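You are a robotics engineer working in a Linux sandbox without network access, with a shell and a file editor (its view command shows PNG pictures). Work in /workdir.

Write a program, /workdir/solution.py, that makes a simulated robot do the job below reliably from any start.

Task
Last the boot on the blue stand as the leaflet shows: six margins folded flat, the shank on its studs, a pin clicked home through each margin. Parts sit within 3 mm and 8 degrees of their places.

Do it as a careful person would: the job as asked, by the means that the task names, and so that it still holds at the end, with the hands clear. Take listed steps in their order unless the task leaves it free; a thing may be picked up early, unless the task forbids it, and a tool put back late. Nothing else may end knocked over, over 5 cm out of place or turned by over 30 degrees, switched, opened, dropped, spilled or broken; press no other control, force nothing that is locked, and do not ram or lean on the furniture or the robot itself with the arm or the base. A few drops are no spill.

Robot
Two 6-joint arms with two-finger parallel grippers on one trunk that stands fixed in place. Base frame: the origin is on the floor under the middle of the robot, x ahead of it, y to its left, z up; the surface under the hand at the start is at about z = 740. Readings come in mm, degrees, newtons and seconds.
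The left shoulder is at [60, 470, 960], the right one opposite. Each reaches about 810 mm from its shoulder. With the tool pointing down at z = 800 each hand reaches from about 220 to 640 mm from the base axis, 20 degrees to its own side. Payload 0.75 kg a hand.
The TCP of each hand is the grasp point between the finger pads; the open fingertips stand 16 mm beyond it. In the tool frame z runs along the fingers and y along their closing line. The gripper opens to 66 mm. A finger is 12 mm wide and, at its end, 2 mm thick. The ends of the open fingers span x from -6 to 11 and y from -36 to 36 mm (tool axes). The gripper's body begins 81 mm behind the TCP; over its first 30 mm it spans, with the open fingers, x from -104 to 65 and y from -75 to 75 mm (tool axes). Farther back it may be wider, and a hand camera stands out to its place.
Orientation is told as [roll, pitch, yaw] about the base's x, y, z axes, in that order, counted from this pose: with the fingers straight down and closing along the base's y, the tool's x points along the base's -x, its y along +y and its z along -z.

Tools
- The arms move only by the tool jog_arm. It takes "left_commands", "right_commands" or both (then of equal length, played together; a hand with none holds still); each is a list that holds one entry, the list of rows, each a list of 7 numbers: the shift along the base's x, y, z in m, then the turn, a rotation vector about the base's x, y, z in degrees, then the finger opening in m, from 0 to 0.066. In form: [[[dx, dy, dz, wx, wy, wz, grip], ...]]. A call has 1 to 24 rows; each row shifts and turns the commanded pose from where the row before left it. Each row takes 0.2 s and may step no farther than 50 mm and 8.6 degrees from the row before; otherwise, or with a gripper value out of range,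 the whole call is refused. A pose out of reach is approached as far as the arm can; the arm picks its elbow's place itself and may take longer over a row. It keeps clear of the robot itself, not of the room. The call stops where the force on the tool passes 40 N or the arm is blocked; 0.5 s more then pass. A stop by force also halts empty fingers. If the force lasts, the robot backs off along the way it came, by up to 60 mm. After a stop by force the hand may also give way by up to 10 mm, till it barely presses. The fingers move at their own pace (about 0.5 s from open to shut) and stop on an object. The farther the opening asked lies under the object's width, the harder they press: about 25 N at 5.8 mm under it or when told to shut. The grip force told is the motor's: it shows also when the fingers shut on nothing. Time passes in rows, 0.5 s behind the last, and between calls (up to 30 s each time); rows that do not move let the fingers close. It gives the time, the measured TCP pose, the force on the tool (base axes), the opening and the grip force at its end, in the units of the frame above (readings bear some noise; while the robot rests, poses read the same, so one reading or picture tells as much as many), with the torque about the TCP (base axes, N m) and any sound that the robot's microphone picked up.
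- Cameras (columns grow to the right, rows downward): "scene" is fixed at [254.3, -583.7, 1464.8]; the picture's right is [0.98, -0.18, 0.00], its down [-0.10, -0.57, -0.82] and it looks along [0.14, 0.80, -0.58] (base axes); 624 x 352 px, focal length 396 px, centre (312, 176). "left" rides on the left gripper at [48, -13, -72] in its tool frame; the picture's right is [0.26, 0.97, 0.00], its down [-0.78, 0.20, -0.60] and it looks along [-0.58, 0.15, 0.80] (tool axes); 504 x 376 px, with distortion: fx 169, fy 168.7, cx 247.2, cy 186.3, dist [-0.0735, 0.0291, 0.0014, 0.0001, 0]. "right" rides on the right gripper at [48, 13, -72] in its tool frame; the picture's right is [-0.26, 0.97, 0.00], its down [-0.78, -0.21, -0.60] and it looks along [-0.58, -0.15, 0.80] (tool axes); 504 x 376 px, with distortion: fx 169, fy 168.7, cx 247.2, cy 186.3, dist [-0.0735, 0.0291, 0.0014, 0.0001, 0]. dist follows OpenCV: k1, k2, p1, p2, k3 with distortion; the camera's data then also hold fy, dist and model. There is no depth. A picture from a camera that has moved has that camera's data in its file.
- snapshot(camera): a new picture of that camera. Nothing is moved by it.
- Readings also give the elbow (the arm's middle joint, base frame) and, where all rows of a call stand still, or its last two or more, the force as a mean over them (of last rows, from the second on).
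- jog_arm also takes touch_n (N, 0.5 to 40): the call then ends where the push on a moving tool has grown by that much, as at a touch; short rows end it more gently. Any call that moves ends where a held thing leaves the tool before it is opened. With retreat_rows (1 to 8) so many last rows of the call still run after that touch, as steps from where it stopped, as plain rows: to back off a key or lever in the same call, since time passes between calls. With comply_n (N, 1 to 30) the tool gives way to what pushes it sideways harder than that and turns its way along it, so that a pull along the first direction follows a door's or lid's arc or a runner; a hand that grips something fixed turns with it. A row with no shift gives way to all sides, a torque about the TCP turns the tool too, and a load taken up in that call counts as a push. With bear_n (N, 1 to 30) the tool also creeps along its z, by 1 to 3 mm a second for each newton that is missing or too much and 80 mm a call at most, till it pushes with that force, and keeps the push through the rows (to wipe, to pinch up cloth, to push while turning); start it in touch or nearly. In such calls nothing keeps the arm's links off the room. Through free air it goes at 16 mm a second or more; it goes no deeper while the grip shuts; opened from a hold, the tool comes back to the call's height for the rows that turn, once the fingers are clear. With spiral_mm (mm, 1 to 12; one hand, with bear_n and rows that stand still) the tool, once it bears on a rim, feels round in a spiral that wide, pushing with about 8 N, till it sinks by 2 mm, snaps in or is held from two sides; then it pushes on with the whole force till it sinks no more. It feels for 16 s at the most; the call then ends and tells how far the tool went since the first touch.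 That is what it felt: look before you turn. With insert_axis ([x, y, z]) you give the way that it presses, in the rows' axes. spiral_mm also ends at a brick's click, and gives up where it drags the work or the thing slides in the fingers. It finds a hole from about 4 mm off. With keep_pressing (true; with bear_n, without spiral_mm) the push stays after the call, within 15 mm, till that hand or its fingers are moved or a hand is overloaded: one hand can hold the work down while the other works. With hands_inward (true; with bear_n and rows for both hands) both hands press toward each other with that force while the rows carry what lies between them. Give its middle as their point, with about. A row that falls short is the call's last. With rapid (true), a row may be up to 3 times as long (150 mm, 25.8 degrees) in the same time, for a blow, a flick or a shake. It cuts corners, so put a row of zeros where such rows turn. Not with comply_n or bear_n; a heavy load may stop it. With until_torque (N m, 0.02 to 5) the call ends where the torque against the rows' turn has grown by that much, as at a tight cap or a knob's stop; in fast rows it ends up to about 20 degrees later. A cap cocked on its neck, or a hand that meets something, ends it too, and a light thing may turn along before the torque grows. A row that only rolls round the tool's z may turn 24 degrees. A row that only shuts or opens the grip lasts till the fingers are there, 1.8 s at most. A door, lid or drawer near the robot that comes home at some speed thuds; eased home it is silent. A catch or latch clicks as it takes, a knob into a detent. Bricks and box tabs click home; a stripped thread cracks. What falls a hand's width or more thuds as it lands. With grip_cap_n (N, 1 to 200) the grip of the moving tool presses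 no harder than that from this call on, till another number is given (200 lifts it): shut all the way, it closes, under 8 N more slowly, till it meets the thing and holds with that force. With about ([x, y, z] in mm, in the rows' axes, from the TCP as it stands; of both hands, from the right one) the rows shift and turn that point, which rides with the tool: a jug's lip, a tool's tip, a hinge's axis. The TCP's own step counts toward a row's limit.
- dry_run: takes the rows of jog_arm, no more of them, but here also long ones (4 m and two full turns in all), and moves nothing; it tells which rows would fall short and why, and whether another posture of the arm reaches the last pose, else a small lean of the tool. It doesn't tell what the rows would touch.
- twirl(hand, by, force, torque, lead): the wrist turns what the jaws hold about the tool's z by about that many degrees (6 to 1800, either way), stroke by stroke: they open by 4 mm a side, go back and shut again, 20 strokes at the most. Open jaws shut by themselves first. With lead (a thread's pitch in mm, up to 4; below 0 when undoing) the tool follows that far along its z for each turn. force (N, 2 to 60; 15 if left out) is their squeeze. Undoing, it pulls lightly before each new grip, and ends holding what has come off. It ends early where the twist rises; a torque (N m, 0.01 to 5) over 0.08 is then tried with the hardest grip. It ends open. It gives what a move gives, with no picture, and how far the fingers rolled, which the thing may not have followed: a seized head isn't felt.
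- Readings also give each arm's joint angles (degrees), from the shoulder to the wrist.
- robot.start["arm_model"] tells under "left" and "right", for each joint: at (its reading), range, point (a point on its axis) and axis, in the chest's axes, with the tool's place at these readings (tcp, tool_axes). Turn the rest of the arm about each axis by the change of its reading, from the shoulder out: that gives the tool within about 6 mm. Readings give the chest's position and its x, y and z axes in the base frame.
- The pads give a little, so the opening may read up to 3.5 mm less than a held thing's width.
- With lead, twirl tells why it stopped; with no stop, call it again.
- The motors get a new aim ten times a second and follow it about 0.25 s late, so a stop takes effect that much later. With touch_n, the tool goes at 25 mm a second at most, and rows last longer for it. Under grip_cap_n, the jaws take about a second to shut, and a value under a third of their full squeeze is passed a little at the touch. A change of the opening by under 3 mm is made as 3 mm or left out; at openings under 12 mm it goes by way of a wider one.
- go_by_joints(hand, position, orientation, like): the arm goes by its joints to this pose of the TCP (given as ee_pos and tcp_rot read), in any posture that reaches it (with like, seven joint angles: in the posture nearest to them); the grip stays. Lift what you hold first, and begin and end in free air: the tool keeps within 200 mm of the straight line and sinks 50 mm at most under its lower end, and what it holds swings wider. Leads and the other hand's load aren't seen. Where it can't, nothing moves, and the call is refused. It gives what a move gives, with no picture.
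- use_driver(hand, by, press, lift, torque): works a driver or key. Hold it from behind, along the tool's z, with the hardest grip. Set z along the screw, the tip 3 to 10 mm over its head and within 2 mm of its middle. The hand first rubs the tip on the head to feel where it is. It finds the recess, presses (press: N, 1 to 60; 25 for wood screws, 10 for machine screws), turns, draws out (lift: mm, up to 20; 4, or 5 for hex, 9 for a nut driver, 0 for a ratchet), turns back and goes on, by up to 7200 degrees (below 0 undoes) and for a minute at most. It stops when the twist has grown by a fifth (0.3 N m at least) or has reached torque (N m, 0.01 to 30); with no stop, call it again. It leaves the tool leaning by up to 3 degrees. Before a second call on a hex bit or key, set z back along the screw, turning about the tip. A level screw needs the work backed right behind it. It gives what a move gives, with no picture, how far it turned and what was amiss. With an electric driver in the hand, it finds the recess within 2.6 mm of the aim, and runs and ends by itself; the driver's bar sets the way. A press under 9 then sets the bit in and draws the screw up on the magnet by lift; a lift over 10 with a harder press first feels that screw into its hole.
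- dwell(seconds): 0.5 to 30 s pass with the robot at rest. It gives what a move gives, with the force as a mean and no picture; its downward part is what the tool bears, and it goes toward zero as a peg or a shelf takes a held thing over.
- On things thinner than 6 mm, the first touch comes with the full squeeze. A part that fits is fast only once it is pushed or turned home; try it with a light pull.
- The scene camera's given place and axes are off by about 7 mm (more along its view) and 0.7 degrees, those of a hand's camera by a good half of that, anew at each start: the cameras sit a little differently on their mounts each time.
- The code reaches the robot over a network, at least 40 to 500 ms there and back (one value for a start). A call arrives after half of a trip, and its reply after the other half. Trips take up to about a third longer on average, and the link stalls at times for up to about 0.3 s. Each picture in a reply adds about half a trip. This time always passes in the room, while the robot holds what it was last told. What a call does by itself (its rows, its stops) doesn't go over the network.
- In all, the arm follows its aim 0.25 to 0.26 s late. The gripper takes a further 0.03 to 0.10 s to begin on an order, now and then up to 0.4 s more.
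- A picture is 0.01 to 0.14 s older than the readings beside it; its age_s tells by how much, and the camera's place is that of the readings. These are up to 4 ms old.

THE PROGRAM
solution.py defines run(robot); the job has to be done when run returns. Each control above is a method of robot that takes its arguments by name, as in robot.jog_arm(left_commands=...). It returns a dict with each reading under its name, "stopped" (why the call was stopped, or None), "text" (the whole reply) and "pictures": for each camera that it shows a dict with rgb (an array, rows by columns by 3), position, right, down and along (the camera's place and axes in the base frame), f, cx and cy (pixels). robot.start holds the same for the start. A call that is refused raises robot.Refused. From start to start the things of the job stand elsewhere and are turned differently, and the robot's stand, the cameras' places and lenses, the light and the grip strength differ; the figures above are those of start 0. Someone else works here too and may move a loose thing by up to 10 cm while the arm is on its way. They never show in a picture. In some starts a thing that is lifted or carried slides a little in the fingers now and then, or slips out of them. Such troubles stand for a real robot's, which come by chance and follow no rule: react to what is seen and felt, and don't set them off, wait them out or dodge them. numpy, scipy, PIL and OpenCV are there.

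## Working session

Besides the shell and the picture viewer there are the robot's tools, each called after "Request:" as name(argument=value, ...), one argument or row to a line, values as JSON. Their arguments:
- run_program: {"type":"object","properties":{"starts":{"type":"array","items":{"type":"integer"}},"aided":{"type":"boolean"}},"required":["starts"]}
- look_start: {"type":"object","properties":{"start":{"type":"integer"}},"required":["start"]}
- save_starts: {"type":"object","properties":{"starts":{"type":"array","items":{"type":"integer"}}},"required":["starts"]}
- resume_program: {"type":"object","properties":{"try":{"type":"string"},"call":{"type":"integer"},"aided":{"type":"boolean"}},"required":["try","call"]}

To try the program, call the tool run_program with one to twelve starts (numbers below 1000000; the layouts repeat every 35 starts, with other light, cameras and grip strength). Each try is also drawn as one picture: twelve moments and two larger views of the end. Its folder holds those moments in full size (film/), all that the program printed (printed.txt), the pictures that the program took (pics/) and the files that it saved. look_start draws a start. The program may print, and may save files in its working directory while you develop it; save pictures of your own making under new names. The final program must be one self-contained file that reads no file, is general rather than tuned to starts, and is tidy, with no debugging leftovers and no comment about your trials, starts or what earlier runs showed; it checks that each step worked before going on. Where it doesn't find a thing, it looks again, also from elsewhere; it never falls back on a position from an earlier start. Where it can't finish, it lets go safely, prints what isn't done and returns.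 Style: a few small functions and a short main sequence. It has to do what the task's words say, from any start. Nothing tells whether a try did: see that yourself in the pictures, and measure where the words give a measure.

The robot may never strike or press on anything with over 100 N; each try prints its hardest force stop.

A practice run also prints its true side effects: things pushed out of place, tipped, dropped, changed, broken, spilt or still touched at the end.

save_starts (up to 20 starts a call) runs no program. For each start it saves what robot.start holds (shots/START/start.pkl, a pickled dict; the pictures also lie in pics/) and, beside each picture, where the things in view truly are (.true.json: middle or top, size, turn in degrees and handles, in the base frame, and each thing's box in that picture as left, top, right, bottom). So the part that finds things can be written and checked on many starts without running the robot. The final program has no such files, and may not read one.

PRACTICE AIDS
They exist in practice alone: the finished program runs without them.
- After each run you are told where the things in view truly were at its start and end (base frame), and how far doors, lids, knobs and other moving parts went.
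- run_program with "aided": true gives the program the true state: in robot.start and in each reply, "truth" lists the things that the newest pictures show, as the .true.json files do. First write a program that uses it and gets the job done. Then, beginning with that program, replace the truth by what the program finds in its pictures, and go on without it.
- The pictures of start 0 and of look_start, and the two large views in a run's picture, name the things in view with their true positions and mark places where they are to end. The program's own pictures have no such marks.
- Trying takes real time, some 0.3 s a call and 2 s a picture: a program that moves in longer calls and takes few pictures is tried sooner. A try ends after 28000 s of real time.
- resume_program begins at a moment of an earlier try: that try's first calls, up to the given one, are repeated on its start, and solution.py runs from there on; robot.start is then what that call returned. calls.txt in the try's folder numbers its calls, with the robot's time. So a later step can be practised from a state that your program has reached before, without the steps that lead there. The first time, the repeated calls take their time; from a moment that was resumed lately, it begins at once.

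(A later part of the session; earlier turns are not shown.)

```bash
cd /workdir && ls && wc -l src/*.py && cat mk.sh && cat dev/sum.sh && cat src/p1_arm.py src/p2_room.py
```

```text
dev
mk.sh
mont.py
pics
runs
shots
solution.py
src
src_v1
src_v2
start0
tab.py
up.py
v
    38 src/dbg.py
  1405 src/lib.py
   289 src/p1_arm.py
   174 src/p2_room.py
   178 src/p3_see.py
   134 src/p4_cal.py
   189 src/p5_find.py
   226 src/p6_handle.py
   215 src/p7_job.py
    15 src/t1.py
    68 src/t2.py
    24 src/t3.py
  2955 total
#!/bin/sh
cd /workdir && cat src/p[0-9]*.py > src/lib.py && cat src/lib.py src/dbg.py "$@" > solution.py && python -c "import ast;ast.parse(open('solution.py').read())"
#!/bin/sh
# compact digest of tries
for r in /workdir/runs/$1*; do echo "== $r"; grep '^\[' $r/printed.txt | grep 'TROUBLE\|TEXT\|cost\|_sinks False\|shank_sinks\|DONE\|END\|NOT\|press_on\|miss' | grep -v 'heard: snap' | sed 's/ (the readings are.*//; s/, approached as far as the arm can//' | cut -c1-150; done
"""Last the boot: fold six margins, set the shank on its studs, click six pins home.

Lengths are in mm, angles in degrees, forces in N. The arms first calibrate themselves with
their hand cameras; everything is then looked at again just before it is touched.
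"""
from collections import namedtuple
from heapq import heappop, heappush
from itertools import combinations, product

import cv2
import numpy as np
from scipy import linalg, ndimage, optimize

RAD = np.pi / 180
ORIGIN, UP = np.zeros(3), np.array([0, 0, 1.])
TABLE, RAILS, SOLE = 740., 762., 916.      # heights of the table, of the shank on its rails and of the insole


class Trouble(Exception):
    """A step did not come off."""


# ---------------------------------------------------------------- geometry

def rx(a):
    c, s = np.cos(a * RAD), np.sin(a * RAD)
    return np.array([[1, 0, 0], [0, c, -s], [0, s, c]])


def ry(a):
    c, s = np.cos(a * RAD), np.sin(a * RAD)
    return np.array([[c, 0, s], [0, 1, 0], [-s, 0, c]])


def rz(a):
    c, s = np.cos(a * RAD), np.sin(a * RAD)
    return np.array([[c, -s, 0], [s, c, 0], [0, 0, 1]])


def turn(vector):
    return cv2.Rodrigues(np.asarray(vector, float) * RAD)[0]


def rotvec(R):
    return cv2.Rodrigues(R)[0].ravel() / RAD


def norm(v):
    return np.linalg.norm(v, axis=-1)


def unit(v):
    return np.asarray(v, float) / norm(v)[..., None]


def bearing(v):
    return np.arctan2(v[1], v[0]) / RAD


def attitude(heading, tilt):
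    """Tool axes with a level closing line; tilt > 0 leans the fingertips ahead, camera side low."""
    return rz(heading) @ ry(-tilt) @ np.diag([-1., 1., -1.])


class Pose(namedtuple('Pose', 'at axes')):
    """A place and three axes (the columns). A part's first axis runs along it, a pin's to its point."""

    def __call__(self, local):
        return self.at + np.asarray(local, float) @ self.axes.T

    def __mul__(self, other):
        return Pose(self(other.at), self.axes @ other.axes)

    def inverse(self):
        return Pose(-self.at @ self.axes, self.axes.T)

    def moved(self, shift):
        return Pose(self.at + shift, self.axes)


# ---------------------------------------------------------------- the arms

SHOULDER = {'left': np.array([60, 470, 960.]), 'right': np.array([60, -470, 960.])}
UPPER, BEND, FORE, HAND = 305.94, 11.31, 300., 199.8
FLANGE = np.array([[0, 0, 1.], [0, 1, 0], [-1, 0, 0]])
LOW, HIGH = np.array([[-170, -100, 8, -160, 8, -168.], [170, 70, 150, 160, 120, 168.]])
SOFT = np.array([0.5, 0.26, 0.15, 1., 0.3, 1.])      # degrees that each joint gives per N m
TIP = np.array([3.4, 0, 16.])                        # middle of the fingers' ends, tool frame
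TIP_EDGE = np.array([4.9, 0, 0])                     # from there to a fingertip's corner


def chain(shoulder, q):
    """The tool's pose, and a point and the direction of each joint's axis."""
    waist = rz(q[0])
    forearm = waist @ ry(q[1] + q[2] - 90)
    rolled = forearm @ rx(q[3])
    axes = rolled @ ry(q[4]) @ rx(q[5]) @ FLANGE
    elbow = shoulder + UPPER * (waist @ ry(q[1] + BEND))[:, 2]
    wrist = elbow + FORE * forearm[:, 0]
    return (Pose(wrist + HAND * axes[:, 2], axes), np.array([shoulder, shoulder, elbow, wrist, wrist, wrist]),
            np.array([UP, waist[:, 1], waist[:, 1], forearm[:, 0], rolled[:, 1], axes[:, 2]]))


def jacobian(q, point=(0, 0, 0)):
    tool, places, axes = chain(ORIGIN, q)
    return np.vstack([np.cross(axes, tool(point) - places).T * RAD, axes.T])


def joints_for(shoulder, tool):
    """Joint angles for a tool pose; None if it is out of reach."""
    w = tool([0, 0, -HAND]) - shoulder
    d = norm(w)
    if not 120 < d < UPPER + FORE - 6:
        return None
    waist = bearing(w)
    upper = (np.arctan2(norm(w[:2]), w[2]) - np.arccos((UPPER**2 + d**2 - FORE**2) / (2 * UPPER * d))) / RAD - BEND
    elbow = np.arccos((d**2 - UPPER**2 - FORE**2) / (2 * UPPER * FORE)) / RAD + BEND
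    M = (rz(waist) @ ry(upper + elbow - 90)).T @ tool.axes @ FLANGE.T
    q = np.array([waist, upper, elbow, bearing([-M[2, 0], M[1, 0]]),
                  np.arccos(np.clip(M[0, 0], -1, 1)) / RAD, bearing([M[0, 2], M[0, 1]])])
    return q if (q > LOW).all() and (q < HIGH).all() else None


def slack(q):
    """How far each joint's aim lies from where it rests, and its play in friction to either side."""
    tool, places, _ = chain(ORIGIN, q)
    load = 9.81e-3 * norm((0.74 * places[2] + 1.21 * places[3] + 76 * tool.axes[:, 2])[:2])
    return (np.array([0, -0.05 - 0.13 * load, -0.1, 0, 0, 0]),
            np.array([0.13, 0.5 + 0.08 * load, 0.45, 0.17, 0.24, 0.13]))


def corner(tool):
    """The lower corner of the fingers' ends, tool frame."""
    return TIP - np.sign(tool.axes[2, 0]) * TIP_EDGE


def placed(point, at, axes):
    """The tool pose with these axes that has this point of the tool at that place."""
    return Pose(at - axes @ point, axes)


class Arm:
    """One arm. `error` is its calibration: joint offsets, the camera's shift and turn, the shoulder's shift."""

    def __init__(self, robot, side):
        self.robot, self.side = robot, side
        self.error, self.opening, self.way = np.zeros(15), 66., np.zeros(6)
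        self.kind, self.held = None, None        # what it carries, and that part's pose in the tool frame
        self.clicks = 0
        self.read(robot.start)
        self.aim = self.raw + slack(self.raw)[0]
        picture = robot.start['pictures'][side]
        U, _, V = np.linalg.svd(np.array([picture['right'], picture['down'], picture['along']]).T)
        self.mount = Pose(np.array([48.4, -12.6 if side == 'left' else 12.6, -72.4]), self.tool.axes.T @ U @ V)

    @property
    def q(self):
        return self.raw + self.error[:6]

    @property
    def shoulder(self):
        return SHOULDER[self.side] + self.error[12:]

    @property
    def tool(self):
        return chain(self.shoulder, self.q)[0]

    def read(self, reply):
        side = self.side
        q = np.delete(reply[side + '_joint angles'], 2) * ([-1, 1, 1, -1, 1, -1] if side == 'left' else 1)
        tool, J = chain(SHOULDER[side], q)[0], jacobian(q)
        roll, pitch, yaw = reply[side + '_tcp_rot']
        axes = rz(yaw) @ ry(pitch) @ rx(roll) @ attitude(0, 0)
        miss = np.r_[reply[side + '_ee_pos'] - tool.at, rotvec(axes @ tool.axes.T)]
        self.raw = q + np.linalg.solve(J.T @ J + np.eye(6), J.T @ miss)
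        self.width = reply[side + '_gripper_width']
        text = reply.get('text', '')
        self.stopped, self.clicked = reply.get('stopped') or 'out of reach' in text, 'heard: snap' in text
        self.clicks += self.clicked

    def send(self, aims, hold=0):
        """Lead the motors through these joint aims, then stand still for some rows."""
        rows, last = [], chain(ORIGIN, self.aim)[0]
        for aim in aims:
            tool = chain(ORIGIN, aim)[0]
            shift, spin = tool.at - last.at, rotvec(tool.axes @ last.axes.T)
            n = int(max(norm(shift) / 48, norm(spin) / 8.3)) + 1
            rows += [[*map(float, shift / n / 1000), *map(float, spin / n), self.opening / 1000]] * n
            last, self.aim = tool, aim
        rows += [[0.] * 6 + [self.opening / 1000]] * hold
        for first in range(0, len(rows), 24):
            self.read(self.robot.jog_arm(**{self.side + '_commands': [rows[first:first + 24]]}))
            if self.stopped:
                self.aim = self.raw.copy()
                return

    def follow(self, path, hold=0, touching=False):
        """Go through these joint angles, aiming ahead of each joint by its sag and friction."""
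        before, reached, aim, aims = self.q, self.q, self.aim, []
        for q in path:
            sag, play = slack(q)
            moves = np.abs(q - reached) > 0.05
            self.way = np.where(moves, np.sign(q - reached), self.way)
            reached = np.where(moves, q, reached)
            aim = np.where(moves, q - self.error[:6] + sag + self.way * play, aim)
            aims.append(aim)
        self.send(aims, hold)
        if not touching and not self.stopped:
            sag, play = slack(self.q)
            lead = self.aim - self.raw - sag
            usual = np.where(np.abs(self.q - before) > 0.15, self.way * play, lead.clip(-play, play))
            self.aim = self.aim - 0.7 * (lead - usual)

    def joints(self, tool):
        q = joints_for(self.shoulder, tool)
        if q is None:
            raise Trouble('the %s arm does not reach that far' % self.side)
        return q

    def glide(self, goal, step=6., touching=False):
        """Go to a tool pose along a straight line. A stretched arm's friction may stop it on the way."""
        for _ in range(3):
            start = self.tool.at
            n = int(norm(goal.at - start) / step) + 1
            self.follow([self.joints(Pose(start + (goal.at - start) * k / n, goal.axes)) for k in range(1, n + 1)],
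                        touching=touching)
            if touching or not self.stopped:
                return
        raise Trouble('the %s hand is held up' % self.side)

    def nudge(self, point, at, touching=False):
        """Bring a point of the tool a few mm on, sparing the stiff joints a change of direction."""
        J, miss = jacobian(self.q, point)[:3], at - self.tool(point)
        ease = np.array([1, 0.15, 0.5, 1.5, 2, 0.3])
        for _ in range(2):
            step = ease * (J.T @ np.linalg.solve(J @ np.diag(ease) @ J.T + 0.02 * np.eye(3), miss))
            ease = ease * np.where(step * self.way < 0, [0.6, 0.05, 0.2, 0.7, 0.6, 1], 1)
        self.follow([self.q + step], touching=touching)

    def settle(self, goal, point=TIP, within=0.5):
        """Bring a point of the tool to where it is in the goal pose, in free air. Asks less with each try."""
        q, stops = self.joints(goal), 0
        for count in range(10):
            miss, askew = norm(goal(point) - self.tool(point)), norm(rotvec(goal.axes @ self.tool.axes.T))
            if miss > 4 or askew > 1.6:
                self.follow([q])
            elif miss > within + 0.025 * count ** 2:
                self.nudge(point, goal(point))
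            else:
                return
            stops += bool(self.stopped)
            if stops > 1:
                raise Trouble('the %s hand is held up' % self.side)

    def press(self, force, point, ahead=0.5):
        """Push with a point of the tool, and go on by `ahead` if what it touches gives way."""
        J = jacobian(self.q, point)
        sag, play = slack(self.q)
        step = np.linalg.solve(J.T @ J + 1e-3 * np.eye(6), J[:3].T @ unit(force))
        self.way = np.sign(step)
        aim = self.raw + sag + (step / 0.03).clip(-1, 1) * play + step * ahead + SOFT * (J[:3].T @ force) / RAD / 1000
        self.send([(self.aim + aim) / 2, aim], hold=1)

    def touch(self, point, force=6.):
        """Let a point of the tool sink till it rests on something. Gives its height there."""
        for _ in range(6):
            height = self.tool(point)[2]
            self.press(-force * UP, point, ahead=1.)
            if height - self.tool(point)[2] < 0.4:
                break
        return self.tool(point)[2]

    def relax(self):
        self.send([self.raw + slack(self.raw)[0]], hold=1)

    def rise(self, height=30):
        """Ease off and go straight up."""
        self.relax()
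        self.glide(self.tool.moved(height * UP), step=min(12, height / 2))

    def grip(self, opening):
        if opening != self.opening:
            self.opening = float(opening)
            self.send([], hold=3)

    def snap(self):
        return View(self, self.robot.snapshot(camera=self.side)['pictures'][self.side])


# ---------------------------------------------------------------- keeping clear of things

# Balls that cover the gripper: x, y, z in the tool frame, radius, and the gap to keep.
HAND_BALLS = np.array([[-78, 0, -112, 30, 12], [-95, 0, -135, 32, 12], [-45, 0, -125, 28, 12], [0, 50, -100, 26, 12],
                       [0, -50, -100, 26, 12], [0, 0, -105, 35, 12], [46, 0, -88, 21, 12], [0, 0, -150, 35, 15]])
FINGER_BALLS = np.array([[0.8, 1, 13, 2.2, 1.5], [6, 1, 13, 2.2, 1.5], [3, 3, 4, 5, 2], [2, 8, -12, 10, 4],
                         [0, 15, -40, 18, 8], [0, 20, -68, 23, 10]])
# Boxes: low corner, high corner, rounding. The boot, its stand and the neighbouring workplaces are told from
# the middle of the sole, toe to -y; the pin block from the middle of the shank on its rails, x along the shank.
STAND_BOXES = [([-46, -135, -66], [46, 112, 1], 20), ([-40, -10, -176], [40, 115, -40], 25),
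               ([-9, -101, -176], [9, -83, -50], 9), ([-48, -150, -186], [48, 120, -167], 0),
               ([-150, -1000, -186], [150, -462, -160], 0), ([-35, -880, -186], [35, -660, -40], 0),
               ([-250, 270, -186], [300, 800, -100], 0)]
UPRIGHT_BOX = ([-42, -80, -10], [42, 80, 24], 4)
BLOCK_BOXES = [([-52, -120, -32], [52, -48, -2], 0), ([-52, -48, -32], [52, 30, -16], 0),
               ([-35, -27, -22], [-27, 27, -2], 0), ([27, -27, -22], [35, 27, -2], 0)]
# The robot's own platform, its mast and the feet of its arms, in the base frame.
BODY_BOXES = [([-400, -700, 765], [186, 700, 842], 0), ([-200, -70, 800], [70, 70, 1600], 20),
              ([-30, 380, 700], [150, 560, 1030], 80), ([-30, -560, 700], [150, -380, 1030], 80)]
PIN_BOX = ([-9, -9, -7], [9, 9, 7], 6)


class Room:
    """The two arms and what is known of the table."""

    def __init__(self, robot):
        self.left, self.right = self.arms = Arm(robot, 'left'), Arm(robot, 'right')
        self.boot, self.block, self.shank = None, None, None
        self.pins, self.pinned = [], []      # the loose pins' places, the numbers of the holes that have a pin
        self.folded, self.seated = False, False
        self.rounds = 0                      # how often the table was surveyed anew
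        self.tried, self.mishaps = [], []    # places where a pin was gone for, tool poses at which a grip went wrong

    def other(self, arm):
        return self.right if arm is self.left else self.left

    def obstacles(self, but=None, arm=None):
        """A function that tells how far points are from all things except the pin at `but`, and from this arm."""
        boxes = [(Pose(ORIGIN, np.eye(3)), box) for box in BODY_BOXES]
        boxes += [(self.boot, box) for box in STAND_BOXES + [UPRIGHT_BOX] * (not self.folded)] if self.boot else []
        boxes += [(self.block, box) for box in BLOCK_BOXES] if self.block else []
        pins = self.pins + [self.boot(DOTS[k] + 17 * UP) for k in self.pinned]
        boxes += [(Pose(pin, np.eye(3)), PIN_BOX) for pin in pins if but is None or norm(pin - but) > 14]
        if arm:
            middles, radii, wanted = balls(arm, arm.q, arm.width)
            boxes += [(Pose(at, np.eye(3)), ([-r] * 3, [r] * 3, r)) for at, r in zip(middles, radii + 2 * wanted)]
        foot = max([self.boot.at[0] + 115] + [pin[0] + 45 for pin in self.pins]) if self.boot else 560
        middle = np.array([pose(np.add(low, high) / 2) for pose, (low, high, _) in boxes])
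        axes = np.array([pose.axes for pose, _ in boxes])
        half = np.array([[np.subtract(high, low) / 2 - rounding] for _, (low, high, rounding) in boxes])
        rounding = np.array([box[2:] for _, box in boxes])

        def distance(points):
            height = points[:, 2] - TABLE
            leaflet = np.maximum(0.86 * (foot - points[:, 0]) + 0.51 * height, height - 270)
            out = np.abs((points - middle[:, None]) @ axes) - half
            to_boxes = norm(np.maximum(out, 0)) + np.minimum(out.max(2), 0) - rounding
            return np.vstack([height, leaflet, to_boxes]).min(0)
        return distance

    def overhang(self, point):
        """How far a point is too near the table's front edge for a thing that may fall."""
        return max(0., self.boot.at[0] - 165 - point[0])


def balls(arm, q, opening):
    """Middles, radii and wanted gaps of the balls that cover hand and forearm."""
    tool, places, _ = chain(arm.shoulder, q)
    finger = FINGER_BALLS + [0, opening / 2, 0, 0, 0]
    table = np.vstack([finger, finger * [1, -1, 1, 1, 1], HAND_BALLS])
    forearm = np.linspace(places[3], places[2], 7)
    return np.vstack([tool(table[:, :3]), forearm]), np.r_[table[:, 3], [33] * 7], np.r_[table[:, 4], [15] * 7]


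def stretch(arm, tool):
    return norm(tool([0, 0, -HAND]) - arm.shoulder)


def strain(arm, tool, distance, opening, margin=0.):
    """How awkward a tool pose is: stretched, near a joint's end or near an obstacle. inf if impossible."""
    q = joints_for(arm.shoulder, tool)
    if q is None:
        return np.inf
    middles, radii, wanted = balls(arm, q, opening)
    gaps = distance(middles) - radii
    if gaps.min() < margin - 3:
        return np.inf
    return ((max(0, stretch(arm, tool) - 520) / 25) ** 2 + (max(0, 30 - q[4]) / 8) ** 2 + (max(0, abs(q[3]) - 100) / 15) ** 2
            + ((np.maximum(0, 8 - np.minimum(q - LOW, HIGH - q)) / 3) ** 2).sum()
            + 4 * (np.maximum(0, 1 - (gaps - margin) / wanted) ** 2).sum())


def cheapest(options, trouble):
    """The option with the lowest cost, which is its first entry."""
    best = min(options, key=lambda option: option[0], default=[np.inf])
    if best[0] == np.inf:
        raise Trouble(trouble)
    return best


def lifted(arm, q):
    """Postures over and round this one, drawn in as far as is needed, to pass things by."""
    tool = chain(arm.shoulder, q)[0]
    inward = unit((arm.shoulder - tool.at) * [1, 1, 0])
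    found = [np.r_[q[0], -15, 95, q[3:]], np.r_[q[0], -15, 95, 0, 90, q[5]]]
    for rise, pull, aside in ((50, 0, 0), (110, 0, 0), (190, 0, 0), (20, 70, 0), (120, 90, 0), (240, 60, 0), (40, 0, 40), (40, 0, -40)):
        options = (tool.moved([pull + more, aside, rise] @ np.array([inward, np.cross(UP, inward), UP])) for more in (0, 12, 25, 50, 90))
        found += [joints_for(arm.shoulder, pose) for pose in options if stretch(arm, pose) < max(565, stretch(arm, tool))][:1]
    return [q for q in found if q is not None]


def steps(a, b):
    """Joint angles from a to b, a row's worth apart."""
    start, end = chain(ORIGIN, a)[0], chain(ORIGIN, b)[0]
    n = int(max(np.abs(b - a).max() / 6, norm(end.at - start.at) / 28, norm(rotvec(end.axes @ start.axes.T)) / 6)) + 1
    return list(np.linspace(a, b, n + 1)[1:])


def route(arm, room, goal):
    """The cheapest clear way to these joint angles, by way of other postures where that is better."""
    distance = room.obstacles(arm=room.other(arm))
    stops = [arm.q, goal] + lifted(arm, arm.q) + lifted(arm, goal)

    def gap(q):
        middles, radii, _ = balls(arm, q, max(arm.width, arm.opening))
        load = distance((chain(arm.shoulder, q)[0] * arm.held)(arm.kind.ends)).min() - 3 if arm.held else np.inf
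        return min((distance(middles) - radii).min(), load)
    least = min(5, gap(arm.q) - 3, gap(goal) - 3)

    def risk(path):
        gaps = np.array([gap(q) for q in path])
        overhang = sum(room.overhang(chain(arm.shoulder, q)[0].at) for q in path) if arm.held else 0
        return np.inf if gaps.min() < least else ((np.maximum(0, 30 - gaps) / 5) ** 2).sum() + overhang / 10
    queue, done = [(0, 0, False, (0, 0))], set()
    while queue:
        guess, cost, checked, way = heappop(queue)
        if way[-1] in done or cost == np.inf:
            continue
        if not checked:
            more = risk(steps(stops[way[-2]], stops[way[-1]]))
            heappush(queue, (guess + more, cost + more, True, way))
        elif way[-1] == 1:
            path = [q for i, j in zip(way[1:], way[2:]) for q in steps(stops[i], stops[j])]
            before = path[-2] if len(path) > 1 else arm.q
            return path[:-1] + [before + (goal - before) * part for part in (0.55, 0.87, 1)]
        else:
            done.add(way[-1])
            for k in set(range(len(stops))) - done:
                further = cost + len(steps(stops[way[-1]], stops[k])) + 3
                heappush(queue, (further + len(steps(stops[k], goal)), further, False, way + (k,)))
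    raise Trouble('the %s arm finds no clear way' % arm.side)


def drive(arm, room, tool):
    goal = arm.joints(tool)
    for _ in range(4):
        arm.follow(route(arm, room, goal), hold=1)
        if not arm.stopped and norm(arm.tool.at - tool.at) < 15:
            return
    raise Trouble('the %s arm is held up on its way' % arm.side)


def park(arm, room):
    home = Pose(arm.shoulder + [230, 0, 90], attitude(0, 0))
    if norm(arm.tool.at - home.at) > 40:
        drive(arm, room, home)


def travel(arm, room, tool):
    """Take the tool to a pose through free air, with the other arm out of the way."""
    park(room.other(arm), room)
    drive(arm, room, tool)
```

```bash
cd /workdir && cat src/p3_see.py src/p4_cal.py
```

```text
# ---------------------------------------------------------------- seeing

SIGHT = np.array([-0.26, 0, 0.966])      # the middle of the camera's free view past the fingers, tool frame
# The insole's holes (near toe to heel, far toe to heel), the tack in its toe and its studs, told like the boot's boxes.
DOTS = np.array([[-29.1, -52.8, 0], [-23.8, 0.2, 0], [-19.7, 52.7, 0], [27.4, -52.9, 0], [24.1, 0.1, 0],
                 [20.5, 52.6, 0], [0.6, -91.4, -1], [0.23, -14.4, 3], [0.45, 52.6, 3]])


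class View:
    """A hand camera's picture. Its place follows the arm's calibration."""

    def __init__(self, arm, picture):
        self.arm, self.raw = arm, arm.raw.copy()
        self.rgb = np.asarray(picture['rgb'], np.float32)
        self.lens = np.array([[picture['f'], 0, picture['cx'] - 0.5],
                              [0, picture.get('fy', picture['f']), picture['cy'] - 0.5], [0, 0, 1]])
        self.dist = np.array(picture.get('dist', np.zeros(5)), float)

    def camera(self, error=None):
        error, mount = self.arm.error if error is None else error, self.arm.mount
        tool = chain(SHOULDER[self.arm.side] + error[12:], self.raw + error[:6])[0]
        return tool * Pose(mount.at + error[6:9], mount.axes @ turn(error[9:12]))

    def rays(self, pixels):
        """Directions in the camera's frame, scaled to a depth of 1."""
        seen = (np.reshape(pixels, (-1, 2)) - self.lens[:2, 2]) / np.diag(self.lens)[:2]
        flat = seen
        for _ in range(12):
            flat = flat + seen - self.distorted(flat)
        return np.c_[flat, np.ones(len(flat))]

    def distorted(self, flat):
        k1, k2, p1, p2, k3 = self.dist
        x, y = flat[..., 0], flat[..., 1]
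        r = np.minimum(x * x + y * y, 4.5)
        gain = 1 + r * (k1 + r * (k2 + r * k3))
        return np.stack([x * gain + 2 * p1 * x * y + p2 * (r + 2 * x * x), y * gain + p1 * (r + 2 * y * y) + 2 * p2 * x * y], -1)

    def flat(self, points):
        local = self.camera().inverse()(points)
        return local[..., :2] / np.maximum(local[..., 2:], 1e-3)

    def pixels(self, points):
        return self.distorted(self.flat(points)) * np.diag(self.lens)[:2] + self.lens[:2, 2]

    def colours(self, points):
        """The picture's colours at these places (rows by columns by 3); black outside it."""
        pixels = self.pixels(points).clip(-9, 9999).astype(np.float32)
        return cv2.remap(self.rgb, pixels[..., 0], pixels[..., 1], cv2.INTER_LINEAR)

    def on_level(self, rays, height):
        camera = self.camera()
        rays = rays @ camera.axes.T
        return camera.at + rays * ((height - camera.at[2]) / np.minimum(rays[:, 2:], -1e-3))


def level_grid(middle, half, cell):
    """Places on a level rectangle, rows along x."""
    x, y = (np.arange(-h, h + cell, cell) for h in half)
    return middle + np.stack(np.meshgrid(x, y, [0.], indexing='ij'), -1)[:, :, 0]


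def dark_dots(view):
    """Rays to the small dark dots on white ground."""
    grey = view.rgb.mean(2)
    ground = cv2.morphologyEx(grey, cv2.MORPH_CLOSE, cv2.getStructuringElement(cv2.MORPH_ELLIPSE, (9, 9)))
    darkest = (grey == cv2.erode(grey, np.ones((5, 5)))) & (grey < 0.86 * ground) & (ground > 120)
    found = []
    for row, column in np.argwhere(darkest[7:-7, 7:-7]):
        patch = grey[row:row + 15, column:column + 15]
        shade = 0.4 * patch[7, 7] + 0.6 * ground[row + 7, column + 7] - patch
        labels, _ = ndimage.label(shade > 0, np.ones((3, 3)))
        dot = labels == labels[7, 7]
        if dot.sum() == dot[1:-1, 1:-1].sum():
            found.append(np.add(ndimage.center_of_mass(shade * dot), [row, column])[::-1])
    return view.rays(found)


Blob = namedtuple('Blob', 'view ray size outline')


def redness(colours):
    red, green, blue = np.moveaxis(colours, -1, 0)
    return np.minimum(red - green, red - 2 * green + blue)


def red_blobs(view):
    """The whole red patches: the ray to the middle, the solid angle and the outline at a depth of 1."""
    chroma = redness(view.rgb)
    labels, _ = ndimage.label(ndimage.binary_dilation(cv2.blur(chroma / (view.rgb[..., 0] + 20), (2, 2)) > 0.3))
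    found = []
    for k, box in enumerate(ndimage.find_objects(labels), 1):
        if any(s.start < 2 or s.stop > n - 2 or s.stop - s.start > 130 for s, n in zip(box, labels.shape)):
            continue
        box = tuple(slice(s.start - 2, s.stop + 2) for s in box)
        patch = chroma[box] * ndimage.binary_dilation(labels[box] == k)
        cover = patch / np.maximum(cv2.dilate(patch, np.ones((5, 5))), 0.3 * patch.max() + 1)
        mask = cv2.resize(cover, None, fx=6, fy=6, interpolation=cv2.INTER_LINEAR) > 0.5
        contours = cv2.findContours(mask.astype(np.uint8), cv2.RETR_EXTERNAL, cv2.CHAIN_APPROX_SIMPLE)[0]
        if mask.sum() < 36 * 5:
            continue
        hull = cv2.convexHull(max(contours, key=cv2.contourArea))[:, 0]
        outline = view.rays((hull + 0.5) / 6 - 0.5 + [box[1].start, box[0].start])[:, :2]
        m = cv2.moments((outline * 100).astype(np.float32))
        if m['m00'] > 0:
            ray = np.array([m['m10'] / m['m00'] / 100, m['m01'] / m['m00'] / 100, 1])
            found.append(Blob(view, ray, m['m00'] / 1e4 / norm(ray) ** 3, outline))
    return found


def pin_sized(blob, point):
    return 70 < blob.size * norm(point - blob.view.camera().at) ** 2 < 380


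def triangulate(views):
    """The places of the pins that two or more of these pictures agree on, the surest first."""
    blobs = [blob for view in views for blob in red_blobs(view)]
    eyes = np.array([blob.view.camera().at for blob in blobs])
    rays = np.array([unit(blob.view.camera().axes @ blob.ray) for blob in blobs])

    def meeting(ids):
        across = np.eye(3) - rays[ids, :, None] * rays[ids, None]
        return np.linalg.solve(across.sum(0) + 1e-9 * np.eye(3), np.einsum('nij,nj->i', across, eyes[ids]))

    def witnesses(point):
        miss = norm(np.cross(point - eyes, rays)) / (3 + 0.012 * norm(point - eyes))
        return [(k, miss[k]) for k in np.flatnonzero(miss < 1) if pin_sized(blobs[k], point)]
    options = []
    for i, j in combinations(range(len(blobs)), 2):
        if blobs[i].view is not blobs[j].view and rays[i] @ rays[j] < 0.99:
            point = meeting([i, j])
            if -8 < point[2] - TABLE < 40 or 0 < point[2] - SOLE < 25:
                seen = witnesses(point)
                options.append((sum(1.5 - miss for _, miss in seen) - abs(point[2] - TABLE - 6) / 400, [k for k, _ in seen]))
    pins, used = [], set()
    for _, ids in sorted(options, reverse=True):
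        if len({blobs[k].view for k in ids}) >= 2 and not used & set(ids):
            used |= set(ids)
            point = meeting(ids)
            if all(norm(point - other) > 14 for other in pins):
                pins.append(point)
    return pins


def viewpoint(arm, room, target, far, prefer, margin=20.):
    """The cost and the pose of a clear place for the tool that shows the target from about that far."""
    distance, best = room.obstacles(but=target), (np.inf, None)
    for heading, tilt, farther in product(range(-180, 180, 20), range(-30, 61, 10), (1, 1.4, 2)):
        tool = placed(arm.mount.at + far * farther * SIGHT, target, attitude(heading, tilt))
        cost = prefer(tool) + 8 * (farther - 1)
        if cost < best[0]:
            line = np.linspace(target, tool(arm.mount.at), 16)[3:]
            cost += strain(arm, tool, distance, 66, margin) + 3 * np.maximum(0, 1 - distance(line) / 12).sum()
            best = min(best, (cost, tool), key=lambda option: option[0])
    return best


def look(arm, room, target, far, prefer, margin=20.):
    _, tool = cheapest([viewpoint(arm, room, target, far, prefer, margin)], 'the %s camera gets no view' % arm.side)
    arm.opening = 66.
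    travel(arm, room, tool)
    return arm.snap()


def held_like(heading, tilt):
    return lambda tool: (norm(rotvec(tool.axes @ attitude(heading, tilt).T)) / 14) ** 2


def from_above(target, earlier):
    """Prefer steep views that differ from the earlier ones."""
    sights = np.array([unit(target - view.camera().at) for view in earlier]).reshape(-1, 3)

    def prefer(tool):
        sight = tool.axes @ SIGHT
        return 12 * (1 + sight[2]) + 25 * (np.maximum(0, 0.7 - norm(sights - sight)) ** 2).sum()
    return prefer


# ---------------------------------------------------------------- calibration

def pair_up(seen, mean, cov):
    """The likeliest pairs of seen and expected points, whose errors hang together by `cov`, and their log odds."""
    marks = np.arange(len(mean))

    def odds(mean, cov):
        own = cov.reshape(len(mean), 2, -1, 2)[marks, :, marks]
        miss = seen[:, None] - mean
        return -np.einsum('smi,mij,smj->sm', miss, np.linalg.inv(own), miss) / 2 - np.log(150 * np.sqrt(np.linalg.det(own)))

    def grown(i, j, mean, cov):
        total, pairs, gains = 0, [], odds(mean, cov)
        while not pairs or gains[i, j] > -2:
            total, pairs, own = total + gains[i, j], pairs + [(i, j)], slice(2 * j, 2 * j + 2)
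            pull = cov[:, own] @ np.linalg.inv(cov[own, own])
            mean, cov = mean + (pull @ (seen[i] - mean[j])).reshape(-1, 2), cov - 0.9999 * pull @ cov[own]
            gains = odds(mean, cov)
            gains[[i for i, _ in pairs]] = gains[:, [j for _, j in pairs]] = -np.inf
            i, j = np.unravel_index(gains.argmax(), gains.shape)
        return total, pairs
    return max((grown(i, j, mean, cov) for i, j in np.argwhere(odds(mean, cov) > -8)), default=(0, []))


class Calibration:
    """Fits the arms' errors, the boot's pose and the pins' places to all that the cameras saw of them."""
    SPREAD = [2.5, 1.5, 1.5, 2.5, 2.5, 2.5, 5, 5, 6, 0.5, 0.5, 0.5, 4, 4, 3]

    def __init__(self, room):
        self.room, self.sightings = room, []
        self.guess = self.x = np.r_[np.zeros(30), room.boot.at[:2], bearing(room.boot.axes[:, 0])]
        self.spread = np.r_[self.SPREAD, self.SPREAD, 20, 20, 5]
        self.cov = np.diag(self.spread ** 2)

    def add_pins(self, pins):
        for x, y, _ in pins:
            self.guess, self.x = np.r_[self.guess, x, y, TABLE + 6.2], np.r_[self.x, x, y, TABLE + 6.2]
            self.spread = np.r_[self.spread, 8, 8, 1]
            self.cov = linalg.block_diag(self.cov, np.diag([9, 9, 9]))

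    def expected(self, x, view, ids):
        """Where marks lie from a camera, and how vague their directions are. The insole's dots count first, then the pins."""
        marks = np.vstack([Pose(np.r_[x[30:32], SOLE], rz(x[32]))(DOTS), x[33:].reshape(-1, 3)])
        local = view.camera(x[:15] if view.arm is self.room.left else x[15:30]).inverse()(marks[ids])
        return unit(local), 0.0012 + np.where(ids < 7, 0.05, 0.3) / norm(local)

    def misses(self, x):
        out = []
        for view, rays, ids in self.sightings:
            expected, vague = self.expected(x, view, ids)
            out += list(((expected - rays) / vague[:, None]).ravel())
        return np.r_[(x - self.guess) / self.spread, out / (1 + np.square(out) / 4) ** 0.25]

    def sight(self, view, rays, ids, least):
        """Find these marks among a picture's rays and fit anew, if the log odds reach `least`. Gives how many were found."""
        expected, vague = self.expected(self.x, view, ids)
        slopes = optimize.approx_fprime(self.x, lambda x: self.expected(x, view, ids)[0][:, :2].ravel(), 1e-3)
        cov = 2 * slopes @ self.cov @ slopes.T + np.diag(np.repeat(vague + 0.003, 2) ** 2)
        odds, pairs = pair_up(unit(rays)[:, :2], expected[:, :2] + 9 * (expected[:, 2:] < 0), cov)
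        if odds < least:
            return 0
        self.sightings.append((view, unit(rays)[[i for i, _ in pairs]], ids[[j for _, j in pairs]]))
        fit = optimize.least_squares(self.misses, self.x, x_scale=self.spread, max_nfev=14, ftol=1e-3)
        room, self.x, self.cov = self.room, fit.x, np.linalg.inv(fit.jac.T @ fit.jac)
        room.left.error, room.right.error = fit.x[:30].reshape(2, 15)
        room.boot, room.pins = Pose(np.r_[fit.x[30:32], SOLE], rz(fit.x[32])), list(fit.x[33:].reshape(-1, 3))
        return len(pairs)

    def sight_dots(self, view):
        return self.sight(view, dark_dots(view), np.arange(len(DOTS)), 8)

    def sight_pins(self, view):
        rays = [blob.ray for blob in red_blobs(view) if pin_sized(blob, view.on_level(blob.ray[None], TABLE + 8)[0])]
        return self.sight(view, np.reshape(rays, (-1, 3)), len(DOTS) + np.arange(len(self.x) // 3 - 11), 2)


def find_boot(room):
    """Set the boot's rough pose from a picture of its white insole in the dark upper."""
    cells = level_grid(ORIGIN, (60, 150), 3.)
    for at, heading in (([420, 220, 1100], 0), ([400, 80, 1080], -25), ([470, 330, 1090], -10)):
        travel(room.left, room, Pose(np.array(at, float), attitude(heading, 15)))
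        grid = level_grid(np.array([470, at[1] - 30, SOLE]), (190, 360), 3.)
        grey, best = room.left.snap().colours(grid).mean(2), (0,)
        for yaw in range(-24, 25, 6):
            x, y, _ = np.moveaxis(cells @ rz(yaw), 2, 0)
            oval = (np.abs(x) / (29 - 0.05 * y)) ** 3 + (np.abs(y + 8) / 107) ** 3
            pattern = np.where(oval < 1, 1., np.where(oval < 3, -1., -0.2)).astype(np.float32)
            _, score, _, (column, row) = cv2.minMaxLoc(cv2.matchTemplate(grey, pattern, cv2.TM_CCOEFF_NORMED))
            best = max(best, (score, yaw, row, column))
        if best[0] > 0.5:
            room.boot = Pose(grid[best[2], best[3]] - cells[0, 0], rz(best[1]))
            return
    raise Trouble('the boot is not to be seen')


def calibrate_on_boot(room):
    """Find the boot and calibrate the left arm on its insole. Begins anew if the first pictures disagree."""
    holds = [(-50, 10), (0, 0), (-100, 20), (-140, -10), (-70, 40), (-20, -20), (50, -10), (40, 30), (10, 40),
             (-30, 30), (-90, 0), (20, 15), (-40, -10), (-110, 30)]
    for first in range(3):
        room.left.error, room.boot, good = np.zeros(15), None, 0
        find_boot(room)
        calibration = Calibration(room)
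        for count, hold in enumerate(holds[first:] + holds[:first]):
            far, margin = (165, 35) if good < 4 else (140, 12)
            good += calibration.sight_dots(look(room.left, room, room.boot([0, -10, 0]), far, held_like(*hold), margin)) > 0
            if good == 10 or count - good > 3:
                break
        if good > 7:
            return calibration
    raise Trouble('the holes in the insole are not to be seen')


def calibrate(room):
    """Calibrate the left arm on the boot, then both arms on the pins. Gives wide pictures of the table."""
    calibration = calibrate_on_boot(room)
    views = list(overviews(room.left, room))
    calibration.add_pins(loose_pins(room, views))
    if len(calibration.x) < 42:
        raise Trouble('too few pins are to be seen')
    for view in views:
        calibration.sight_pins(view)
    count = 0
    for view in overviews(room.right, room):
        count += calibration.sight_pins(view)
        views.append(view)
    near = sorted(room.pins, key=lambda pin: norm(pin - [330, -200, TABLE]))[:2]
    for pin, hold in zip(near * 3, ((90, 20), (130, -10), (40, 40), (20, -20), (-30, 25), (-50, -10))):
        count += calibration.sight_pins(look(room.right, room, pin, 130 if count > 8 else 200, held_like(*hold), 25))
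    if count < 12:
        raise Trouble('the right camera finds too few pins to calibrate on')
    return views
```

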